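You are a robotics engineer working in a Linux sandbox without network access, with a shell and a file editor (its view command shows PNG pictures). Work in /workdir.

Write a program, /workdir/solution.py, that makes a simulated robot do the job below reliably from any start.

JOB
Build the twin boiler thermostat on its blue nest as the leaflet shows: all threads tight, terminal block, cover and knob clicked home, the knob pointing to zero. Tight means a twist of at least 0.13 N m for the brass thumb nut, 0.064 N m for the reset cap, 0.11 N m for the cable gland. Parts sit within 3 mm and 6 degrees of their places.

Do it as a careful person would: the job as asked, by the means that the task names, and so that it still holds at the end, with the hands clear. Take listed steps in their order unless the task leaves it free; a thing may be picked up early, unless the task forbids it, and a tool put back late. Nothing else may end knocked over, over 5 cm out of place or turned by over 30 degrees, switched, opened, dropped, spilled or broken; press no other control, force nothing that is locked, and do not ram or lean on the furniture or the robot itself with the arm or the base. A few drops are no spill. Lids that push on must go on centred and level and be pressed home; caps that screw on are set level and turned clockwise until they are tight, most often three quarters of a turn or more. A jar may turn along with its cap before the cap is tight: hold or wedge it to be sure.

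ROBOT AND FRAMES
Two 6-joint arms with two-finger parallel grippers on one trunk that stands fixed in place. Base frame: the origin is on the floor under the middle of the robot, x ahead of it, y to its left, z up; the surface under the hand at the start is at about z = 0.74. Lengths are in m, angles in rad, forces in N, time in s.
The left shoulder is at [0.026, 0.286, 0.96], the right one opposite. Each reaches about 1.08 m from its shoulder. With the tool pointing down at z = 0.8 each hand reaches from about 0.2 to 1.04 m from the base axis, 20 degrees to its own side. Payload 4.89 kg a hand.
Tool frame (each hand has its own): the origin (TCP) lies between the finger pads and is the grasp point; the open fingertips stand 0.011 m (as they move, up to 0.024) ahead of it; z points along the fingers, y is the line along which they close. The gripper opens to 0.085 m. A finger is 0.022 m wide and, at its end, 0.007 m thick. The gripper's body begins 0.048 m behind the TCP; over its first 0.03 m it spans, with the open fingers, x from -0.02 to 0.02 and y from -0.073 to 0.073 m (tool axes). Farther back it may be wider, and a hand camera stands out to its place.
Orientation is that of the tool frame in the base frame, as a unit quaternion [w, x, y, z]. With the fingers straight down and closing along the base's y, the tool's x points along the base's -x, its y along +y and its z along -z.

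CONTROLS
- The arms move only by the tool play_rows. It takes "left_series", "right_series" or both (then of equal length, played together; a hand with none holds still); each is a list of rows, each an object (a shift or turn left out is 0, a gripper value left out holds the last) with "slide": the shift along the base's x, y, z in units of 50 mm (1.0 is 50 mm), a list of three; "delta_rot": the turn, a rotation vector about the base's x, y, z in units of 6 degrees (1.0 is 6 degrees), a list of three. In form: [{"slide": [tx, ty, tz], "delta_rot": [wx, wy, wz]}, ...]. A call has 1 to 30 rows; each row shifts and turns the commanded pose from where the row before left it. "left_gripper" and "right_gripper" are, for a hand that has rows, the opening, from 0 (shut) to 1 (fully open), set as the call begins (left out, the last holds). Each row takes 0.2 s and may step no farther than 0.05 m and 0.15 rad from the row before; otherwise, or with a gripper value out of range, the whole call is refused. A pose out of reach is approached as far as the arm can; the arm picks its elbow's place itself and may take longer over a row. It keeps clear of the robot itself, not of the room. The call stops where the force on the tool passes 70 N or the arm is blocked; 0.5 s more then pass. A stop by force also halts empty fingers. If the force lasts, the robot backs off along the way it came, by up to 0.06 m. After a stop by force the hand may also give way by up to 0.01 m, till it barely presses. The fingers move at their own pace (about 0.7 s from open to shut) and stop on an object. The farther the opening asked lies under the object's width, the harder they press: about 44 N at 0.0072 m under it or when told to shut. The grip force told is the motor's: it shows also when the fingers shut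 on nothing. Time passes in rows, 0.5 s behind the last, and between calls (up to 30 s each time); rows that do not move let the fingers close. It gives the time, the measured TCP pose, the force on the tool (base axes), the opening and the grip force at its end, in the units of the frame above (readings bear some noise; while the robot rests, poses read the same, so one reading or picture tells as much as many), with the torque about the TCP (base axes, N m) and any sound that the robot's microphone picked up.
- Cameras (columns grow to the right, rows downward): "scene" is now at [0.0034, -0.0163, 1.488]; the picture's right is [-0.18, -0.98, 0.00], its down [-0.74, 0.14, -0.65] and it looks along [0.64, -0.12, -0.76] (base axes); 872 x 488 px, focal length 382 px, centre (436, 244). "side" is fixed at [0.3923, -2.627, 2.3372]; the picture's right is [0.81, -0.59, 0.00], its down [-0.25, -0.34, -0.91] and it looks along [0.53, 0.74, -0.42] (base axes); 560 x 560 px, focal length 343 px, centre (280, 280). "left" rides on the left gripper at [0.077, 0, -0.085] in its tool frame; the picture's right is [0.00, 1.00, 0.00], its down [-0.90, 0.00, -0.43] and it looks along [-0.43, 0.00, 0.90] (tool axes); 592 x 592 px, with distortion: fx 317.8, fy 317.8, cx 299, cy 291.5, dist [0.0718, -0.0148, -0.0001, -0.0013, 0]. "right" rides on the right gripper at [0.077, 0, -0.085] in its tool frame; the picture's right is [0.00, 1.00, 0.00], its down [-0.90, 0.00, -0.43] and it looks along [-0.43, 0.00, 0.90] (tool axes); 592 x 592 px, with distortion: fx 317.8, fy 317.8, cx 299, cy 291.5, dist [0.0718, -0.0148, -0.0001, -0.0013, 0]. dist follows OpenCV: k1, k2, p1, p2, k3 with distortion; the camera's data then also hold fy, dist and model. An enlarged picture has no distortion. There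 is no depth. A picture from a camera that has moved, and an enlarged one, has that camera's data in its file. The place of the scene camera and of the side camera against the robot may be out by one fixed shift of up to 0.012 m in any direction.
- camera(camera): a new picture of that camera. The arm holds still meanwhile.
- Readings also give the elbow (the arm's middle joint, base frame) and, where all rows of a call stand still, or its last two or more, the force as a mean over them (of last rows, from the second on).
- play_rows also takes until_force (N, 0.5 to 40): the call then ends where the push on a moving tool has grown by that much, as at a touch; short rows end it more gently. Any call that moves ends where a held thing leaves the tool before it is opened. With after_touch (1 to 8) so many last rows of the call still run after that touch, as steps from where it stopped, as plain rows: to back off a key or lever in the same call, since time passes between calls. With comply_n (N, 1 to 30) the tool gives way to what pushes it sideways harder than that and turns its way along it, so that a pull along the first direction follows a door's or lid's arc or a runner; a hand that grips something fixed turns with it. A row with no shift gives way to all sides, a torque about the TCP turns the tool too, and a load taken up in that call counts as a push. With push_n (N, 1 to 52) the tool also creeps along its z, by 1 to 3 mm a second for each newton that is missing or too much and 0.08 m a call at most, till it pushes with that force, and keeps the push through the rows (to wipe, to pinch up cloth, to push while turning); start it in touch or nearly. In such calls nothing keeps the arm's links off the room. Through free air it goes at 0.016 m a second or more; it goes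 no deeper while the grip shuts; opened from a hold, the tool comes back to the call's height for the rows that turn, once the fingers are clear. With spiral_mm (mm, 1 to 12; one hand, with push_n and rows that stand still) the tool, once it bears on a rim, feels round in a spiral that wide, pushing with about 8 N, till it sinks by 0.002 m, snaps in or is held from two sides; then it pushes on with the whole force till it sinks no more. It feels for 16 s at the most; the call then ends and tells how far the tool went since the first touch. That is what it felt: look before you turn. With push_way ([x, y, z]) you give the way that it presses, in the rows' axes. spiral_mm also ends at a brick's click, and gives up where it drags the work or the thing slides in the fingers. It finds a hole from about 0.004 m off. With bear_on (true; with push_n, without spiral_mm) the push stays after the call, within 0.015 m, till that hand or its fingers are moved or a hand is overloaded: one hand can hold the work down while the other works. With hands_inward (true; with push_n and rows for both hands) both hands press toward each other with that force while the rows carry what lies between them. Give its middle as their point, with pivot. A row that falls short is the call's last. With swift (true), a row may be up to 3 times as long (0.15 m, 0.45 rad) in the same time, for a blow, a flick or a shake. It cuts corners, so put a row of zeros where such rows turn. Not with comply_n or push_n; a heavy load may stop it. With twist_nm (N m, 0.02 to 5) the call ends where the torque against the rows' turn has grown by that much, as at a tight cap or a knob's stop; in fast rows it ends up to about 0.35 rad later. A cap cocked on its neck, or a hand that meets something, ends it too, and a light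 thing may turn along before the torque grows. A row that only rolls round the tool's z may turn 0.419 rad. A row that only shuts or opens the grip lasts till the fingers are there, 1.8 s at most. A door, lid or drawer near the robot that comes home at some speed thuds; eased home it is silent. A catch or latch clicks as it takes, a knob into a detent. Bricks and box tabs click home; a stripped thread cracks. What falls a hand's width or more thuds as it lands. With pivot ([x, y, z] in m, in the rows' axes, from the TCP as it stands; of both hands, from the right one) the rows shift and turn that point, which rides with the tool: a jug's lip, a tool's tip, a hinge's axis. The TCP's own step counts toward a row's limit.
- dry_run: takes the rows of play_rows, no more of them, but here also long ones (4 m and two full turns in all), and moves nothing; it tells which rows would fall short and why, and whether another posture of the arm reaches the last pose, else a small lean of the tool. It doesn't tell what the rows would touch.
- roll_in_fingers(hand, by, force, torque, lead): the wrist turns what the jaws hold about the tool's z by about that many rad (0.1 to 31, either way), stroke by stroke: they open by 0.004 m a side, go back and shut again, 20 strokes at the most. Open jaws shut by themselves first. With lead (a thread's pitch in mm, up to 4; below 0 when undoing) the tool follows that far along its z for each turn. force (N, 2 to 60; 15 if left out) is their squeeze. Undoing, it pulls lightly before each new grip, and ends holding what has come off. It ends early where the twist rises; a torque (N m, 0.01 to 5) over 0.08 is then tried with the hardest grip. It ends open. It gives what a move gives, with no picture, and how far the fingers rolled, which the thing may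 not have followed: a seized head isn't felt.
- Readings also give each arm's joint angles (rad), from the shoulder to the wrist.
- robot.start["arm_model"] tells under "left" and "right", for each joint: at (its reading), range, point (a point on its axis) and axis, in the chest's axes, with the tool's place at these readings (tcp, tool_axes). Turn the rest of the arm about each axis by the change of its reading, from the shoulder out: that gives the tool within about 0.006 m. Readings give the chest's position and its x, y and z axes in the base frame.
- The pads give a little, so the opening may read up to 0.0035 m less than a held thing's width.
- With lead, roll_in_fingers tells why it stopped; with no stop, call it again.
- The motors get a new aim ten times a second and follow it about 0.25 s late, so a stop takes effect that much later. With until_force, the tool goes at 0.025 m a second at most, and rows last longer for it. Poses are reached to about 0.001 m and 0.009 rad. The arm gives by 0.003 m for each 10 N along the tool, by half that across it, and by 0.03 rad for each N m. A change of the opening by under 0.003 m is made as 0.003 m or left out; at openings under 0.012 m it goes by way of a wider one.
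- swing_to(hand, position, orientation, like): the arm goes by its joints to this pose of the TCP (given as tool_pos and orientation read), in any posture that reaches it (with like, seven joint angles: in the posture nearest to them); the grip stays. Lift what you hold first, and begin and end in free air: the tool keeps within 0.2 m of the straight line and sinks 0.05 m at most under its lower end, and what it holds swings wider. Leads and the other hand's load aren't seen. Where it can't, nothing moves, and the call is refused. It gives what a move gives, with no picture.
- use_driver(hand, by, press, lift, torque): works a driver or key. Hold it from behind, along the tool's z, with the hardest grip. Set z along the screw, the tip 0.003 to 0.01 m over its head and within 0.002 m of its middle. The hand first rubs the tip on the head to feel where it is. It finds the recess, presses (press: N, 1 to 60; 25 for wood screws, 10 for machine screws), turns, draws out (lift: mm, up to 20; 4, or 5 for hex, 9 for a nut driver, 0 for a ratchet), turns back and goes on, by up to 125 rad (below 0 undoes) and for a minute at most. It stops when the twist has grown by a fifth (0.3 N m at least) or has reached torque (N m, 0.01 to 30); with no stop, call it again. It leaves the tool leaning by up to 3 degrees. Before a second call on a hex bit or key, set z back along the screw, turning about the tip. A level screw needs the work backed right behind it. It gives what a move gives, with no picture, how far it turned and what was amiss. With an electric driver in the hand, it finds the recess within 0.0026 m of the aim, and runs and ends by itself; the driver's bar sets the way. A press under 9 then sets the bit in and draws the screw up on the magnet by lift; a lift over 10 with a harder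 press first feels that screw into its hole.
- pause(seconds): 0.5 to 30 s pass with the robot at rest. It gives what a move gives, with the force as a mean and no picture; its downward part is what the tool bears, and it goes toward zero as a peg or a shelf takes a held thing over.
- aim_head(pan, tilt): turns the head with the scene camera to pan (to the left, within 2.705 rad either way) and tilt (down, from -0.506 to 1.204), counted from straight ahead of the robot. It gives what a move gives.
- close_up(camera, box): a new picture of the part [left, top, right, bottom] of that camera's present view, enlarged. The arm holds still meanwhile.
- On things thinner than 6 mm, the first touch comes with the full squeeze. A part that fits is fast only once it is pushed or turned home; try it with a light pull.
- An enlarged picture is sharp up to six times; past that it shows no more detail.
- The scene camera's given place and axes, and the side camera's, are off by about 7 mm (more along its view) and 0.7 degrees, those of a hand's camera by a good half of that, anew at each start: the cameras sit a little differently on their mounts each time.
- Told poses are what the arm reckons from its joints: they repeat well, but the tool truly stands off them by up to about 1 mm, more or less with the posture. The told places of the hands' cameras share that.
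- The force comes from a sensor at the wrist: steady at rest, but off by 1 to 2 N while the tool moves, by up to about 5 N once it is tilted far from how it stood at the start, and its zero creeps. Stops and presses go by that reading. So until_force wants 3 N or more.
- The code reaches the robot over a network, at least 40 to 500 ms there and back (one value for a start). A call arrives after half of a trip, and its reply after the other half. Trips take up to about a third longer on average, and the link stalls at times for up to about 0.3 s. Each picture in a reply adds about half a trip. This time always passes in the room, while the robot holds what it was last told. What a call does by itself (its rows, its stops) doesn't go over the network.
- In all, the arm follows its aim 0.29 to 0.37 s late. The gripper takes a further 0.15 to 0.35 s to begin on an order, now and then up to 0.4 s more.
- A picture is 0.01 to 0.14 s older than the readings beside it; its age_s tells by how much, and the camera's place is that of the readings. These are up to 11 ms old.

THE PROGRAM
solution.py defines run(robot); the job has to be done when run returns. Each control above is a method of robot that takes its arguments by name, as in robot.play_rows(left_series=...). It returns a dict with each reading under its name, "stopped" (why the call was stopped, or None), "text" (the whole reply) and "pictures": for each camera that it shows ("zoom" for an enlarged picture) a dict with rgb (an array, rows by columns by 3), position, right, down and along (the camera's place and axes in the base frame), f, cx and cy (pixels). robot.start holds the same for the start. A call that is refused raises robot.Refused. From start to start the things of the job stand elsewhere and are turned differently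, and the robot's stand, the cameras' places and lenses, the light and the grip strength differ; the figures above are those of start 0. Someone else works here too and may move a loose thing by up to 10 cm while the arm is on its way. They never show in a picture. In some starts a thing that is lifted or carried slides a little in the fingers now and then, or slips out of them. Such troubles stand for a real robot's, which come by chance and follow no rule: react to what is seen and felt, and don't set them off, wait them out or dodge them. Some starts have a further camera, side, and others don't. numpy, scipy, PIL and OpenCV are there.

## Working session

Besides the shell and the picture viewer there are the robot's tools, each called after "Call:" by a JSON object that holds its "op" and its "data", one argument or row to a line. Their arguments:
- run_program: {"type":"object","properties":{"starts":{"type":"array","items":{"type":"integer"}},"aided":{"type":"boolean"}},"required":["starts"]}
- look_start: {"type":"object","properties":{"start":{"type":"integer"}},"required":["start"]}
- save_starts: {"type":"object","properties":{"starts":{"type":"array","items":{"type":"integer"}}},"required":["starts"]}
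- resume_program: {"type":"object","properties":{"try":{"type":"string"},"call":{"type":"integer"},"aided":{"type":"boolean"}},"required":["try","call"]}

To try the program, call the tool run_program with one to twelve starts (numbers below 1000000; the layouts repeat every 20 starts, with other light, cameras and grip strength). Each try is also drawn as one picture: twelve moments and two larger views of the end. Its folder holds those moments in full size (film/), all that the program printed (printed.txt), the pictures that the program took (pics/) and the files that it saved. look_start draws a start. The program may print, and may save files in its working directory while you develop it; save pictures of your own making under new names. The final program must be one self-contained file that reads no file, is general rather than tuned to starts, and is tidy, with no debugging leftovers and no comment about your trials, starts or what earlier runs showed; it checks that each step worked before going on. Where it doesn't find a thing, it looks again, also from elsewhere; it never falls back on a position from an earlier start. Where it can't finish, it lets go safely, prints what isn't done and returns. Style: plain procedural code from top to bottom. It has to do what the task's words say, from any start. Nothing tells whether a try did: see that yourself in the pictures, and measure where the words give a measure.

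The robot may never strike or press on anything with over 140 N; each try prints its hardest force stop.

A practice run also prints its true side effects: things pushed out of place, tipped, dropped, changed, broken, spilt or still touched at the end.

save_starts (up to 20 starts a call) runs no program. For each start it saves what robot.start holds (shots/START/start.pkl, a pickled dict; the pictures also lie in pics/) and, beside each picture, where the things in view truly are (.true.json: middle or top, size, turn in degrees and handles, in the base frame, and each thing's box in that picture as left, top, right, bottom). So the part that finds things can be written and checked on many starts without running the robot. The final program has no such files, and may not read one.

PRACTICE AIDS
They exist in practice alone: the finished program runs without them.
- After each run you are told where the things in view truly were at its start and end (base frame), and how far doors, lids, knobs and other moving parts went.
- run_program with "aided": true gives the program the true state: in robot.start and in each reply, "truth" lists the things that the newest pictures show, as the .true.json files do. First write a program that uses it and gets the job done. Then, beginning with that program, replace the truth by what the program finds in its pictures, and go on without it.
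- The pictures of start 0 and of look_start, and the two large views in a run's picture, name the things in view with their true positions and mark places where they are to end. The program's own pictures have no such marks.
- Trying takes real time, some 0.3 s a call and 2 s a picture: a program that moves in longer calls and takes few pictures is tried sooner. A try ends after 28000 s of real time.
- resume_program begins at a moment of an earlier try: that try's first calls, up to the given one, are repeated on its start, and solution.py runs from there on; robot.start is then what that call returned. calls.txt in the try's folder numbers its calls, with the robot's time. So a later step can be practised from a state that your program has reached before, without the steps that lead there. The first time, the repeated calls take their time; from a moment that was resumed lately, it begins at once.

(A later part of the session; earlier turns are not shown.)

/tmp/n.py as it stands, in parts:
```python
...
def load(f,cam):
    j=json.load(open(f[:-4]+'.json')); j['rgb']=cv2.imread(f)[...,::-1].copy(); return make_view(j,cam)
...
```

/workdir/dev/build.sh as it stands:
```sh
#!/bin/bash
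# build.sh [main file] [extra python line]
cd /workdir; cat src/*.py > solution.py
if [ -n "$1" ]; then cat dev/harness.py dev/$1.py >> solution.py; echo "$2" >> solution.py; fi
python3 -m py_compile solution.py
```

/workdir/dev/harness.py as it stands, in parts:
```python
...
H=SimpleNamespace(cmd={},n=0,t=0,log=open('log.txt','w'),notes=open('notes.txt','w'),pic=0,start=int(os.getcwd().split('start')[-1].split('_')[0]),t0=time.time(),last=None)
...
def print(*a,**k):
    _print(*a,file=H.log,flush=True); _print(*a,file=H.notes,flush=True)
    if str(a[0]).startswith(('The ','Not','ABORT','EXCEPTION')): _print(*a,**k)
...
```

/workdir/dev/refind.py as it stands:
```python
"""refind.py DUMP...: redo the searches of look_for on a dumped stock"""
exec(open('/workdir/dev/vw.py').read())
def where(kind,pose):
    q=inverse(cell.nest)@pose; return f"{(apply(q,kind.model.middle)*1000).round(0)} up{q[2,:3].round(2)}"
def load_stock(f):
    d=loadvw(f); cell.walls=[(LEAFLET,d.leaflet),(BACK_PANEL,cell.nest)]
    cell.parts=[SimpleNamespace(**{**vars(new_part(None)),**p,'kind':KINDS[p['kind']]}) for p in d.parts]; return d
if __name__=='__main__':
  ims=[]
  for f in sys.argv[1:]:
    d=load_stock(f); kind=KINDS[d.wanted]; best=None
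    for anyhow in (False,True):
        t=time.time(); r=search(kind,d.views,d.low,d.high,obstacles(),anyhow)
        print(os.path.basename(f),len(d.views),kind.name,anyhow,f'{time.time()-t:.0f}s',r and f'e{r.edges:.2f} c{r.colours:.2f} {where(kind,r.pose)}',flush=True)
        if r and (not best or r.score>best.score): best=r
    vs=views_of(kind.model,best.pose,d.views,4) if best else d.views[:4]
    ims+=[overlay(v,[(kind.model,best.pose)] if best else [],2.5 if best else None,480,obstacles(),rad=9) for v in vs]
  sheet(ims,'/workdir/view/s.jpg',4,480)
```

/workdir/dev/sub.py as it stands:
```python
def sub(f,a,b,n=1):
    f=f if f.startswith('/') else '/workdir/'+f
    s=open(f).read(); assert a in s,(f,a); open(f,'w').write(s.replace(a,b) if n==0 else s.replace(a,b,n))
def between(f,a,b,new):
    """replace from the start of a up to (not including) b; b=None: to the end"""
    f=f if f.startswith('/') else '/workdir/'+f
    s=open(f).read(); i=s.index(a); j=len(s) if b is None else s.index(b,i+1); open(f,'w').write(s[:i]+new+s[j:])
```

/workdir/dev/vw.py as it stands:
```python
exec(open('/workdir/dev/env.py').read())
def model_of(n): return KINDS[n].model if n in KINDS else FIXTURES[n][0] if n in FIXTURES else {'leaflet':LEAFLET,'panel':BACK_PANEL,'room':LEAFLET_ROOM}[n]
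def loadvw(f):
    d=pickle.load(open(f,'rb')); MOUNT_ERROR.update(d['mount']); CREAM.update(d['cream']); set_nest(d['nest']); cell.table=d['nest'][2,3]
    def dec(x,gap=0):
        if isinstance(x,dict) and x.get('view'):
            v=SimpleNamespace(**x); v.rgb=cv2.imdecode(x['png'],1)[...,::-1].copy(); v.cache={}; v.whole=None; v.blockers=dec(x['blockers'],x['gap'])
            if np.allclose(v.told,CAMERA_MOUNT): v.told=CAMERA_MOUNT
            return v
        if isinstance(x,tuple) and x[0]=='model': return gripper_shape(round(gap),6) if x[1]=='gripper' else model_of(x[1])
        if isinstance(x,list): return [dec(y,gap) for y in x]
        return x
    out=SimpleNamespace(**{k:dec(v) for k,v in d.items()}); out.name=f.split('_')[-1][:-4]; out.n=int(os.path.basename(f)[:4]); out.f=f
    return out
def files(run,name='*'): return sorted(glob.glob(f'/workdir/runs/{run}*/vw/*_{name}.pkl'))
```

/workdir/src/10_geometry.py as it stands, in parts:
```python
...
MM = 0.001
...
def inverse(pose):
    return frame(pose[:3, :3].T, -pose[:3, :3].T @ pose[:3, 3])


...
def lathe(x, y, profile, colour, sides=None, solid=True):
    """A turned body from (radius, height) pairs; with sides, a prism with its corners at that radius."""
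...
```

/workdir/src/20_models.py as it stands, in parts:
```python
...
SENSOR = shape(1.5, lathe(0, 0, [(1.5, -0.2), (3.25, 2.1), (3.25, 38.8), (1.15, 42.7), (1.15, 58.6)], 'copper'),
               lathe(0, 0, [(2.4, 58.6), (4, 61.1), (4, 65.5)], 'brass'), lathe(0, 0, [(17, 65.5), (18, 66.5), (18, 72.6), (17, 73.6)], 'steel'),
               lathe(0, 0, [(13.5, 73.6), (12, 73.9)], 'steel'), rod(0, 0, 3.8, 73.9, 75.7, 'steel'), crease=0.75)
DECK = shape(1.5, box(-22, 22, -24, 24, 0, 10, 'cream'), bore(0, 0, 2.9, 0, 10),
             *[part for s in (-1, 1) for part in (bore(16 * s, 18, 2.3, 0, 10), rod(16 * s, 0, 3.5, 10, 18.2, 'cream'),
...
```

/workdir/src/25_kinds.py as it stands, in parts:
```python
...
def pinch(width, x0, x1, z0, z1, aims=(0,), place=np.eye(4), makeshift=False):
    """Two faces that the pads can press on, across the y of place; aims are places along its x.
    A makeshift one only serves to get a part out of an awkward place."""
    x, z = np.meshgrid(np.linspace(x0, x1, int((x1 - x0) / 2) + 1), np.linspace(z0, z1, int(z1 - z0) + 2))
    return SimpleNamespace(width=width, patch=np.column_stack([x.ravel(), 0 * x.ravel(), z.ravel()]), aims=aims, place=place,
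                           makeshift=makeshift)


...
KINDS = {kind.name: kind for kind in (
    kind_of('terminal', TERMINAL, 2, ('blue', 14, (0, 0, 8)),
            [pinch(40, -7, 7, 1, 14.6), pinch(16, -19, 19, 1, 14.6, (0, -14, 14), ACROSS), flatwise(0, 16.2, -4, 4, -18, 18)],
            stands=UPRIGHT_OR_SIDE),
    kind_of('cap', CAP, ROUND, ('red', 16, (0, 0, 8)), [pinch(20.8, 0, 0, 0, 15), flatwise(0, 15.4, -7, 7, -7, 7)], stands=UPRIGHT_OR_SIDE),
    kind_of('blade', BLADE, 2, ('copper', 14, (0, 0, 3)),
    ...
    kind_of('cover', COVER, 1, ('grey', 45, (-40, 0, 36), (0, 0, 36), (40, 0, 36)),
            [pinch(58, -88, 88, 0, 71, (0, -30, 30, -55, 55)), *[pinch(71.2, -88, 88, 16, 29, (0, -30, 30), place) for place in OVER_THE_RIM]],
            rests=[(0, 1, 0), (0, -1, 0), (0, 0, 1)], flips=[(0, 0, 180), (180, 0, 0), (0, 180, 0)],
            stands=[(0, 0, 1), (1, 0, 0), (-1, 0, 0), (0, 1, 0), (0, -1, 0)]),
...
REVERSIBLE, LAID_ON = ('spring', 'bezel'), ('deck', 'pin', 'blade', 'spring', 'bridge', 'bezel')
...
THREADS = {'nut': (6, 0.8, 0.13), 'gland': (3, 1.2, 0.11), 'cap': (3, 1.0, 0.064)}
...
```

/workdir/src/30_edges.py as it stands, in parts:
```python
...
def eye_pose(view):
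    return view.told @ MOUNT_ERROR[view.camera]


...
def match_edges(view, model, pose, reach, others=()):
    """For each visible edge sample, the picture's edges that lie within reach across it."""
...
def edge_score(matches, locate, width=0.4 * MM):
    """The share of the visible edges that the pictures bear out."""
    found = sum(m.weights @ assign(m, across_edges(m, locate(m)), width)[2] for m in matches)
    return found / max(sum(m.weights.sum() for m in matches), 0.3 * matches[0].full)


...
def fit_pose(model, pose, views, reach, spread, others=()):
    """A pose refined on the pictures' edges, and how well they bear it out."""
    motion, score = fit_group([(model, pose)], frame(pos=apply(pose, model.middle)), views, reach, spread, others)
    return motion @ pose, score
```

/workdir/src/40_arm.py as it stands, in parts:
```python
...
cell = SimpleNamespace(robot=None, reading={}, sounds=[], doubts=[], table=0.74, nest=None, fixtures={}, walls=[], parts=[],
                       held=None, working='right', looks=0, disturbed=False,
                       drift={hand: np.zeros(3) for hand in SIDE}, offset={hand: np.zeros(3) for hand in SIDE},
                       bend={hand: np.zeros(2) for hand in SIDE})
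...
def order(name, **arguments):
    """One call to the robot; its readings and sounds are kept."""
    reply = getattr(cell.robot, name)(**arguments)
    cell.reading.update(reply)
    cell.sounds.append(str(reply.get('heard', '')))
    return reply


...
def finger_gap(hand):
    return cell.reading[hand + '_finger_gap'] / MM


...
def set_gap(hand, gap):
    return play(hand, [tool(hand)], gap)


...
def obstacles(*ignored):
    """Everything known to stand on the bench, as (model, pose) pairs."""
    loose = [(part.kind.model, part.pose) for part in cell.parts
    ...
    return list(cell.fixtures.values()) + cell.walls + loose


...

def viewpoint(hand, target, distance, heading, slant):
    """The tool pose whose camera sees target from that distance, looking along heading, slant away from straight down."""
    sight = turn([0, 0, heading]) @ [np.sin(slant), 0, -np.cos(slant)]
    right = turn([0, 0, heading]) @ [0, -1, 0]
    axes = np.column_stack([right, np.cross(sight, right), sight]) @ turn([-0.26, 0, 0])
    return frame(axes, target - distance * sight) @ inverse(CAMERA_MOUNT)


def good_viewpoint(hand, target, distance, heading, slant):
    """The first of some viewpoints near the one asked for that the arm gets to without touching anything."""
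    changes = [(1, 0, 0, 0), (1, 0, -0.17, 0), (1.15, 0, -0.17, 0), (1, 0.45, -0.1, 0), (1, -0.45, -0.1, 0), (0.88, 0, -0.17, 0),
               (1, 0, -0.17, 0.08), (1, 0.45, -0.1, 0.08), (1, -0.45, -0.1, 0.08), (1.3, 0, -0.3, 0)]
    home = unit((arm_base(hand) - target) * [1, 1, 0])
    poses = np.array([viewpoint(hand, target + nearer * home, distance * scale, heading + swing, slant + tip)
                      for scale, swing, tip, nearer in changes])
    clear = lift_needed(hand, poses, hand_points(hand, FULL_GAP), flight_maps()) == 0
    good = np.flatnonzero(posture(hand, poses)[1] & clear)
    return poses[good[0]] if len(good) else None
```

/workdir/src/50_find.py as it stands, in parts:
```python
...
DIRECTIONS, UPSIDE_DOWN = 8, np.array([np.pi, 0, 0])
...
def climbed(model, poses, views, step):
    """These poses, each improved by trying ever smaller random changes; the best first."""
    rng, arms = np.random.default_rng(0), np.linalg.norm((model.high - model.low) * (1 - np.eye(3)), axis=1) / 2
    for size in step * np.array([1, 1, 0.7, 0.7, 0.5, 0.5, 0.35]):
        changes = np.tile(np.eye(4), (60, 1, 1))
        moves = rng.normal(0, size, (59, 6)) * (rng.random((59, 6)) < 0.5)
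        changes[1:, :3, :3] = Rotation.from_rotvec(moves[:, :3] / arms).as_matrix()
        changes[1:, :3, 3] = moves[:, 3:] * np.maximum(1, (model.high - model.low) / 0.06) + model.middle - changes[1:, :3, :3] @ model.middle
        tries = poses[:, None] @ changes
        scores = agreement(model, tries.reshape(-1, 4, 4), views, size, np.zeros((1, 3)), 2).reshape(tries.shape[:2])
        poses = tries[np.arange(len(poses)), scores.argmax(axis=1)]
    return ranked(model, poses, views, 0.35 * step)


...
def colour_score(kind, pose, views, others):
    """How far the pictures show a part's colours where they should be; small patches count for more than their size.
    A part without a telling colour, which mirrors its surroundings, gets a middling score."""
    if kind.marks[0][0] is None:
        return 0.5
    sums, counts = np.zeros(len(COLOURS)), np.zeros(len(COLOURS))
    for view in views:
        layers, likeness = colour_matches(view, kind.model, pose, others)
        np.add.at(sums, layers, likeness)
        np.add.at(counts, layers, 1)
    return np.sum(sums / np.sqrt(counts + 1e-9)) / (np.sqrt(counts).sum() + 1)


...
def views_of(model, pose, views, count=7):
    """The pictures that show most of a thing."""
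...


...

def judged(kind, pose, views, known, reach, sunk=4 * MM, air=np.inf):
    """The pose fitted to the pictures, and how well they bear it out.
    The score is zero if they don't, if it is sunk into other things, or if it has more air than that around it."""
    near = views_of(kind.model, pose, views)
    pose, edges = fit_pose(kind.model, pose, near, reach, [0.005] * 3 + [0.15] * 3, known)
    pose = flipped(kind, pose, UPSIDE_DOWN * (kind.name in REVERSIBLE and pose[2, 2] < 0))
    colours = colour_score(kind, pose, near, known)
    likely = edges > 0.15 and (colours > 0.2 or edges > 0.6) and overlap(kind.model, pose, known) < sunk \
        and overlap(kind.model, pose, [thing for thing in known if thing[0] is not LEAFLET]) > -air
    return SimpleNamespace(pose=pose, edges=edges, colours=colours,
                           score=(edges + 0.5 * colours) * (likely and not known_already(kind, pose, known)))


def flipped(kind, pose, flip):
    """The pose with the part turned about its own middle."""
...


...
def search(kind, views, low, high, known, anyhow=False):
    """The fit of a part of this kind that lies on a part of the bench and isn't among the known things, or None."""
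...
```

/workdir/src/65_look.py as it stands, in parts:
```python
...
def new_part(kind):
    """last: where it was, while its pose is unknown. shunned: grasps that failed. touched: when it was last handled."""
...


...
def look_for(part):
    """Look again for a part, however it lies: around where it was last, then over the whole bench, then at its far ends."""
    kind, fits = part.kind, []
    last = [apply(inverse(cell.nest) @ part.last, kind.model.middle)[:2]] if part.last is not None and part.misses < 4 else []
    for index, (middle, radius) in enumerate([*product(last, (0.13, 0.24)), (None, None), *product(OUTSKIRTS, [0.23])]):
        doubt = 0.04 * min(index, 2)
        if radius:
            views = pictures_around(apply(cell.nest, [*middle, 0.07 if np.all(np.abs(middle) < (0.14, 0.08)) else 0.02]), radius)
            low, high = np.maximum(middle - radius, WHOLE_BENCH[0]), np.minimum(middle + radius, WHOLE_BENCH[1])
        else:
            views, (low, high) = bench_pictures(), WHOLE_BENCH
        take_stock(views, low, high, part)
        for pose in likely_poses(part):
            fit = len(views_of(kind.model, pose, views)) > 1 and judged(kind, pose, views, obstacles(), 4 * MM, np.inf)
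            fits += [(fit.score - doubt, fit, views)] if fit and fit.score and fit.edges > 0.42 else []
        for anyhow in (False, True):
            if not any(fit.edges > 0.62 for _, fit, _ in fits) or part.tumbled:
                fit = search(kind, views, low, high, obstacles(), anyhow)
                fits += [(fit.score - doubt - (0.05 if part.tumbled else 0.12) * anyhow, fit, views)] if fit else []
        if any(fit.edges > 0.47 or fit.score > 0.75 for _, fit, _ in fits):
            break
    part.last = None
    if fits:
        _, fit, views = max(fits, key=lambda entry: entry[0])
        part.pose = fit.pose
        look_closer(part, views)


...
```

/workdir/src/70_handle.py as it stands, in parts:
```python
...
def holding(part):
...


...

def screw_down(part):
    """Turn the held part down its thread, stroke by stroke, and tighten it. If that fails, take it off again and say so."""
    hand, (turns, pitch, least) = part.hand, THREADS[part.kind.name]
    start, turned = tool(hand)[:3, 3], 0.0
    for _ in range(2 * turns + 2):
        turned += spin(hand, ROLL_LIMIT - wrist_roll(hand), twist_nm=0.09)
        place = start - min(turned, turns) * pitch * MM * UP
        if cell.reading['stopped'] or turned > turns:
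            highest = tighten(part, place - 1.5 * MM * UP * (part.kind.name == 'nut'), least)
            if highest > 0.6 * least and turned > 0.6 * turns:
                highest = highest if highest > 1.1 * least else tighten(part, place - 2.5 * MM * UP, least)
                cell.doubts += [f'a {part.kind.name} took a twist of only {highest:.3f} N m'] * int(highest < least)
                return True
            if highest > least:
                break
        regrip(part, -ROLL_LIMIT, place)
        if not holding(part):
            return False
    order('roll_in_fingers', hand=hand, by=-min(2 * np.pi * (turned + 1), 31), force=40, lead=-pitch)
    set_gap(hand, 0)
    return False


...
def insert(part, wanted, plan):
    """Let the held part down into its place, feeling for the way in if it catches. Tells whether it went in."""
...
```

```bash
cd /workdir; cat > /tmp/e2.py <<'EOF'
import sys; sys.path.insert(0,'/workdir/dev')
from sub import *
sub('src/50_find.py','''def judged(kind, pose, views, known, reach, sunk=4 * MM, air=np.inf):''','''def second_opinion(model, pose, views, others):
    """How well the second best of these pictures bears out a pose."""
    matches = filter(None, [match_edges(view, model, pose, 0.7 * MM, others) for view in views])
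    return sorted([0, 0, *[edge_score([match], lambda m: inverse(eye_pose(m.view)) @ pose) for match in matches]])[-2]


def judged(kind, pose, views, known, reach, sunk=4 * MM, air=np.inf):''')
sub('src/50_find.py','''    pose = flipped(kind, pose, UPSIDE_DOWN * (kind.name in REVERSIBLE and pose[2, 2] < 0))
''','''    if kind.marks[0][0] is None:
        edges = min(edges, second_opinion(kind.model, pose, near, known))
    pose = flipped(kind, pose, UPSIDE_DOWN * (kind.name in REVERSIBLE and pose[2, 2] < 0))
''')
sub('src/65_look.py','if any(fit.edges > 0.47 or fit.score > 0.75 for _, fit, _ in fits):','if any(fit.score > 0.67 for _, fit, _ in fits):')
EOF
python3 /tmp/e2.py; cat > /tmp/g2.py <<'EOF'
exec(open('/workdir/dev/refind.py').read().split("if __name__")[0])
import re
kind=KINDS['bezel']; k=int(sys.argv[1]); n=0
for log in sorted(glob.glob('/workdir/runs/0[12]*/log.txt')):
    run=log.split('/')[-2]
    if int(run[:3])<16: continue
    L=open(log).read()
    for m in re.finditer(r'\[(\d+) t\d+ r\d+\] LOOK FOR bezel',L):
        c=int(m.group(1)); e=re.search(r'\[(\d+) t\d+ r\d+\] -> (.*)',L[m.end():])
        if not e: continue
        for f in files(run+'/../'+run,'stock'):
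            if c<int(os.path.basename(f)[:4])<=int(e.group(1)) and f.split('/')[-3]==run:
                n+=1
                if n%2!=k: continue
                d=load_stock(f); out=[]
                for anyhow in (False,True):
                    r=search(kind,d.views,d.low,d.high,obstacles(),anyhow); out.append(r and f'e{r.edges:.2f} {where(kind,r.pose)}')
                print(run,c,len(d.views),out,'was',e.group(2),flush=True)
EOF
export OMP_NUM_THREADS=1 OPENBLAS_NUM_THREADS=1; (python3 /tmp/g2.py 0 > /tmp/o0 2>&1 & python3 /tmp/g2.py 1 > /tmp/o1 2>&1; wait); sort /tmp/o0 /tmp/o1 | cut -c1-220 | head -40
```

```text
016_start60 971 3 [None, 'e0.46 [-35.   0. 156.] up[-0.    0.04  1.  ]'] was [-36.  -0. 157.] up[0.   0.04 1.  ]
016_start60 988 4 [None, 'e0.75 [-25.   6. 153.] up[-0.05  0.07  1.  ]'] was [-25.   6. 153.] up[-0.05  0.07  1.  ]
016_start61 783 4 ['e0.68 [398.  19.   3.] up[0. 0. 1.]', 'e0.68 [398.  19.   3.] up[-0. -0.  1.]'] was [398.  19.   4.] up[0. 0. 1.]
016_start61 806 3 ['e0.57 [216.  34.   3.] up[0.01 0.01 1.  ]', 'e0.58 [216.  34.   3.] up[0.01 0.01 1.  ]'] was [216.  34.   4.] up[0. 0. 1.]
023_start75 699 3 [None, 'e0.66 [-41.  10. 153.] up[-0.04  0.09  1.  ]'] was [-41.  10. 153.] up[-0.09  0.04  1.  ]
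023_start77 72 28 ['e0.62 [440. 128.   4.] up[ 0.01 -0.    1.  ]', 'e0.62 [440. 128.   4.] up[0.01 0.   1.  ]'] was [440. 128.   4.] up[ 0. -0.  1.]
023_start77 72 3 [None, None] was [440. 128.   4.] up[ 0. -0.  1.]
023_start77 72 3 [None, None] was [440. 128.   4.] up[ 0. -0.  1.]
024_start81 904 4 ['e0.77 [293.  15.   4.] up[0. 0. 1.]', 'e0.77 [293.  15.   4.] up[0. 0. 1.]'] was [293.  15.   4.] up[0. 0. 1.]
024_start81 919 4 ['e0.71 [330. -28.   4.] up[-0.  0.  1.]', 'e0.71 [330. -28.   4.] up[0. 0. 1.]'] was [330. -28.   4.] up[-0. -0.  1.]
026_start90 769 3 ['e0.75 [146.   6.   4.] up[-0.   -0.02  1.  ]', 'e0.75 [146.   6.   4.] up[-0.01 -0.02  1.  ]'] was [146.   6.   4.] up[-0. -0.  1.]
026_start91 848 4 ['e0.78 [473.  29.   4.] up[ 0. -0.  1.]', 'e0.78 [473.  29.   4.] up[ 0. -0.  1.]'] was [473.  29.   4.] up[ 0. -0.  1.]
029_start110 761 4 [None, None] was [24. 38. 23.] up[0.98 0.03 0.17]
029_start110 769 3 [None, None] was [  4. -47.  21.] up[ 0.8  -0.43  0.42]
029_start110 778 3 [None, None] was [-61.  43.  19.] up[1.   0.04 0.07]
029_start110 789 27 ['e0.56 [-271.   20.    2.] up[0.01 0.   1.  ]', 'e0.56 [-271.   20.    2.] up[0.   0.01 1.  ]'] was [-271.   20.    4.] up[0. 0. 1.]
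```

```bash
cd /workdir; cat > /tmp/g3.py <<'EOF'
exec(open('/workdir/dev/refind.py').read().split("if __name__")[0])
kind=KINDS['bezel']
for run in sorted(glob.glob('/workdir/runs/02[4689]_*')):
    s=int(run.split('start')[1]); F=sorted(glob.glob(run+'/vw/*_stock.pkl'))
    ck=min(glob.glob(f'/workdir/keep/ck/{s}_*.pkl'),key=lambda f:float(f.split('_')[-1][:-4]))
    d=load_stock(F[0]); st=pickle.load(open(ck,'rb'))[0]
    cell.parts=[SimpleNamespace(**{**vars(new_part(None)),**p,'kind':KINDS[p['kind']]}) for p in st['parts']]
    b=[p for p in cell.parts if p.kind is kind][0]
    if b.pose is None: print(s,'none'); continue
    near=views_of(kind.model,b.pose,d.views); pose,e=fit_pose(kind.model,b.pose,near,3*MM,[.005]*3+[.15]*3,obstacles(b))
    print(f'{s}:{e:.2f}/{second_opinion(kind.model,pose,near,obstacles(b)):.2f}',end=' ',flush=True)
EOF
export OMP_NUM_THREADS=1 OPENBLAS_NUM_THREADS=1; python3 /tmp/g3.py
```

```text
79:0.66/0.72 80:0.74/0.76 81:0.79/0.81 82:0.75/0.79 83 none
84:0.69/0.73 85:0.66/0.67 86:0.66/0.70 87:0.71/0.75 88:0.67/0.72 89:0.59/0.62 90:0.75/0.74 91:0.72/0.75 92:0.69/0.67 93:0.63/0.74 94:0.74/0.77 100:0.61/0.65 101:0.70/0.72 102:0.62/0.62 95:0.67/0.70 96:0.73/0.80 97:0.65/0.64 98:0.74/0.71 99:0.63/0.71 103:0.62/0.68 104:0.63/0.61 105:0.67/0.72 106:0.69/0.72 107:0.74/0.74 108:0.77/0.80 109:0.78/0.80 110:0.73/0.76 
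```

```bash
cd /workdir; grep -l EXCEPTION runs/*/log.txt | head; grep -h -A14 EXCEPTION runs/0[12][4-9]*/log.txt | grep -E "Error|error" | sort | uniq -c | head; grep -h "Warning" runs/02*/printed.txt | sort | uniq -c | head -5; dev/build.sh; wc solution.py; awk 'length>140' solution.py | wc -l; awk '{print length}' solution.py | sort -n | tail -3; python3 -m pyflakes solution.py 2>&1 | head; cat > /tmp/unused.py <<'EOF'
import ast,re,collections
s=open('/workdir/solution.py').read(); t=ast.parse(s)
names=collections.Counter(n.id for n in ast.walk(t) if isinstance(n,ast.Name) and isinstance(n.ctx,ast.Load))
for n in t.body:
    if isinstance(n,ast.FunctionDef):
        if not names[n.name]: print('unused fn',n.name)
        used={m.id for m in ast.walk(n) if isinstance(m,ast.Name) and isinstance(m.ctx,ast.Load)}
        for a in n.args.args:
            if a.arg not in used: print('unused arg',n.name,a.arg)
        for m in ast.walk(n):
            if isinstance(m,ast.Name) and isinstance(m.ctx,ast.Store) and m.id not in used and m.id!='_': print('unused var',n.name,m.id)
    if isinstance(n,ast.Assign):
        for m in ast.walk(n):
            if isinstance(m,ast.Name) and isinstance(m.ctx,ast.Store) and not names[m.id] and m.id!='_': print('unused',m.id)
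defs=[n.name for n in t.body if isinstance(n,ast.FunctionDef)]; print([k for k,v in collections.Counter(defs).items() if v>1],len(defs))
EOF
python3 /tmp/unused.py
```

```text
      1 solution.py:1020: RuntimeWarning: invalid value encountered in cast
      1 solution.py:1034: RuntimeWarning: divide by zero encountered in divide
  2634  18773 142453 solution.py
3
142
143
145
python3.13: No module named pyflakes
unused arg viewpoint hand
unused var colour_spots vote
unused var colour_spots vote
unused fn run
[] 224
```

```bash
cd /workdir; grep -n "[^_]viewpoint(" src/*.py dev/*.py | cut -c1-120; awk 'length>140 {print FILENAME": "$0}' src/*.py; cat > /tmp/e3.py <<'EOF'
import sys; sys.path.insert(0,'/workdir/dev')
from sub import *
sub('src/40_arm.py','def viewpoint(hand, target,','def viewpoint(target,')
sub('src/40_arm.py','[viewpoint(hand, target + nearer','[viewpoint(target + nearer')
sub('src/20_models.py',"""'brass'), lathe(0, 0, [(17, 65.5), (18, 66.5), (18, 72.6), (17, 73.6)], 'steel'),
""","""'brass'),
               lathe(0, 0, [(17, 65.5), (18, 66.5), (18, 72.6), (17, 73.6)], 'steel'),
""")
sub('src/25_kinds.py',"""(0, -30, 30, -55, 55)), *[pinch(71.2""","""(0, -30, 30, -55, 55)),
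             *[pinch(71.2""")
sub('src/50_find.py',"""        changes[1:, :3, 3] = moves[:, 3:] * np.maximum(1, (model.high - model.low) / 0.06) + model.middle - changes[1:, :3, :3] @ model.middle
""","""        changes[1:, :3, 3] = moves[:, 3:] * np.maximum(1, (model.high - model.low) / 0.06)
        changes[1:, :3, 3] += model.middle - changes[1:, :3, :3] @ model.middle
""")
sub('src/70_handle.py','''    order('roll_in_fingers', hand=hand, by=-min(2 * np.pi * (turned + 1), 31), force=40, lead=-pitch)
    set_gap(hand, 0)
    return False
''','''    unscrew(part, pitch)
    return False
''')
sub('src/70_handle.py','''def screw_down(part):''','''def unscrew(part, pitch):
    """Undo a part until it comes off in the fingers."""
    for _ in range(4):
        order('roll_in_fingers', hand=part.hand, by=-31, force=40, torque=0.4, lead=-pitch)
        if holding(part):
            break
    set_gap(part.hand, 0)


def screw_down(part):''')
EOF
python3 /tmp/e3.py; cat > dev/undo.py <<'EOF'
_sd=screw_down; H.once={'nut','gland','cap'}
def screw_down(part):
    r=_sd(part)
    if r and part.kind.name in H.once:
        H.once.remove(part.kind.name); unscrew(part,THREADS[part.kind.name][1]); print('   UNDONE',part.kind.name,finger_gap(part.hand)); return False
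    return r
EOF
cat dev/build.sh; cat dev/none.py; grep -n "nut \[" runs/029_start105/notes.txt | cut -c1-150; grep CHECKPOINT runs/029_start105/log.txt | sed -n 14,20p
```

```text
src/40_arm.py:330:def viewpoint(hand, target, distance, heading, slant):
src/40_arm.py:343:    poses = np.array([viewpoint(hand, target + nearer * home, distance * scale, heading + swing, slant
src/20_models.py:                lathe(0, 0, [(2.4, 58.6), (4, 61.1), (4, 65.5)], 'brass'), lathe(0, 0, [(17, 65.5), (18, 66.5), (18, 72.6), (17, 73.6)], 'steel'),
src/25_kinds.py:             [pinch(58, -88, 88, 0, 71, (0, -30, 30, -55, 55)), *[pinch(71.2, -88, 88, 16, 29, (0, -30, 30), place) for place in OVER_THE_RIM]],
src/50_find.py:         changes[1:, :3, 3] = moves[:, 3:] * np.maximum(1, (model.high - model.low) / 0.06) + model.middle - changes[1:, :3, :3] @ model.middle
#!/bin/bash
# build.sh [main file] [extra python line]
cd /workdir; cat src/*.py > solution.py
if [ -n "$1" ]; then cat dev/harness.py dev/$1.py >> solution.py; echo "$2" >> solution.py; fi
python3 -m py_compile solution.py
36:  [370 t590 r1032] nut [102. -68.   6.] up[ 0.02 -0.03  1.  ] left w20 z3.7 2>0 way1.0 to SEAT 1s
40:  [427 t700 r1262] nut [ 215. -150.    5.] up[-0.04 -0.01  1.  ] left w20 z3.7 2>0 way1.0 to SEAT 0s
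CHECKPOINT call 326 t 521.90
CHECKPOINT call 349 t 558.50
CHECKPOINT call 370 t 590.10
CHECKPOINT call 427 t 699.90
CHECKPOINT call 486 t 812.40
CHECKPOINT call 505 t 855.10
CHECKPOINT call 524 t 894.20
```

```bash
cd /workdir; ls; cat dev/undo.py; cat dev/build.sh
```

```text
__pycache__
dev
keep
pics
runs
shots
solution.py
src
start0
view
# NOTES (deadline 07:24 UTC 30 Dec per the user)
Leaflet steps: 1 nest, 2 chassis, 3 2x bulb sensor, 4 2x deck, 5 2x push pin, 6 2x blade, 7 2x spring, 8 terminal block, 9 bridge,
10 2x thumb nut, 11 cover, 12 gland+reset cap+bezel, 13 knob.
Cream holders (bolted, empty, fixed relative to nest): sensor rack, chassis rest, bridge rest, pin holder, spring holder, gland holder.
Parts scattered; cover on its side, sensors lie (tilt 77), gland lies; chassis/bridge often tilted on things; parts may be under rack / between towers. Layout 12: bench turned ~40 deg.
shots/N: start pickles+truth (truth list capped at 16 things in view; 1 mm / 1 deg rounding). dev/topview.py -> view/top*.jpg
Machine: 2 cores, 3 GB, no compiler, no torch.
## Leaflet orientation (seen from robot, nest label at front): narrow tower left(+y), wide tower right. Chassis terminal end over wide tower, deck pins at back row.
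Decks: brass contacts to front, green post at right (both). Terminal: side holes face right/outward. Bridge: brass spindle left, red pin right.
Cover: label front, bezel boss left, reset middle, gland right. Knob pointer -> left (to the '0').
Program runs on this machine (cwd runs/NNN_startS), may import /workdir/dev while developing. close_up ~1 s real. dev/sheet.py RUN cols size ids -> view/s.jpg
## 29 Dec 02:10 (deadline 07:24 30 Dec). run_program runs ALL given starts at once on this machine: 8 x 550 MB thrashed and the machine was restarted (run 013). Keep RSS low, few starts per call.
dev/mockall.sh P seed layouts (kinematic mock), dev/noplan.py (why no plan), dev/world.py. Harness rewritten (wrap()), dev/build.sh none = full dev build, dev/surv.py = survey only.
## 29 Dec 02:30: bezel colour ignored; dev/stock.py DUMP redoes take_stock -> keep/survey/stateL.pkl (10,11,13,14,17,18,19 all 20 parts found); mock ok on all. Next: real runs (build none), starts 40+
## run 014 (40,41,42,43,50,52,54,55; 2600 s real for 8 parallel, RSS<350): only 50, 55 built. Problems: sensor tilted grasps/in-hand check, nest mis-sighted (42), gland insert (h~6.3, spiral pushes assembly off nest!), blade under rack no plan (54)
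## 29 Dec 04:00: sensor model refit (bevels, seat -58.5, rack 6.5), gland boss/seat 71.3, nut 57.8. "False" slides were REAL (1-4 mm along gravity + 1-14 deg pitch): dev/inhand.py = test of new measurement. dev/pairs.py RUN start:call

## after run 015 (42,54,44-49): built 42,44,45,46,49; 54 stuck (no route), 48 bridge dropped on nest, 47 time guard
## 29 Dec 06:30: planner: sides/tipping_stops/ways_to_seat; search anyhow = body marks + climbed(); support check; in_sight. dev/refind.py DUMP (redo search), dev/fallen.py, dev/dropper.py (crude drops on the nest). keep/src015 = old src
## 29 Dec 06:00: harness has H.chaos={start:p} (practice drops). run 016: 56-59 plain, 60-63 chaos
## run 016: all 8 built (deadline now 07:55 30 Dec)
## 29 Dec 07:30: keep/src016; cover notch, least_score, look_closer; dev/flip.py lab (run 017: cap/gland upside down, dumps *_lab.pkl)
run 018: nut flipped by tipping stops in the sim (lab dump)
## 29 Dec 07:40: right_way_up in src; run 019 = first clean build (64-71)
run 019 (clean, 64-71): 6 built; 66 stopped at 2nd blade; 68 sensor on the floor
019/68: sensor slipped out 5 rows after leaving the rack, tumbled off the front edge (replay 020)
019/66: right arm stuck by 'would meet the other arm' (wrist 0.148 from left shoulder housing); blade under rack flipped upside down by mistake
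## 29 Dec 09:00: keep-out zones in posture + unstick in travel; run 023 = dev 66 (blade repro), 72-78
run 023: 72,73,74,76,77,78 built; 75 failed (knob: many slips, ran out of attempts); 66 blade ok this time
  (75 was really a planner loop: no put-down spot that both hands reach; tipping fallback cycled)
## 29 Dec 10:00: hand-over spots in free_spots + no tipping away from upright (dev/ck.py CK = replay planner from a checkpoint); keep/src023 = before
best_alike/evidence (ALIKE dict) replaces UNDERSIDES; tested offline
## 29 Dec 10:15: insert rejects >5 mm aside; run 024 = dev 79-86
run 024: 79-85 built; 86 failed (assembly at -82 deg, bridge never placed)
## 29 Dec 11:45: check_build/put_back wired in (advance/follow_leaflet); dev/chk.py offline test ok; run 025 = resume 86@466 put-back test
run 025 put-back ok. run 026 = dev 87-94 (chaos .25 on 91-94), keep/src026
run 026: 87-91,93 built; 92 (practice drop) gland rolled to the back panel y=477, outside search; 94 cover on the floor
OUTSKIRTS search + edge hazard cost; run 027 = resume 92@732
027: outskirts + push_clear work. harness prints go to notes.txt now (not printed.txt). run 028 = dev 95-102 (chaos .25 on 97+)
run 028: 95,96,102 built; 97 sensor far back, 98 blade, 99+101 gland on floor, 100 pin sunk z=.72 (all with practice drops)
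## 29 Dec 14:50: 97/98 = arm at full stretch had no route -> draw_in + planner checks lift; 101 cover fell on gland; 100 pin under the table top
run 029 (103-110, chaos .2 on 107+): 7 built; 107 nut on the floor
_sd=screw_down; H.once={'nut','gland','cap'}
def screw_down(part):
    r=_sd(part)
    if r and part.kind.name in H.once:
        H.once.remove(part.kind.name); unscrew(part,THREADS[part.kind.name][1]); print('   UNDONE',part.kind.name,finger_gap(part.hand)); return False
    return r
#!/bin/bash
# build.sh [main file] [extra python line]
cd /workdir; cat src/*.py > solution.py
if [ -n "$1" ]; then cat dev/harness.py dev/$1.py >> solution.py; echo "$2" >> solution.py; fi
python3 -m py_compile solution.py
```

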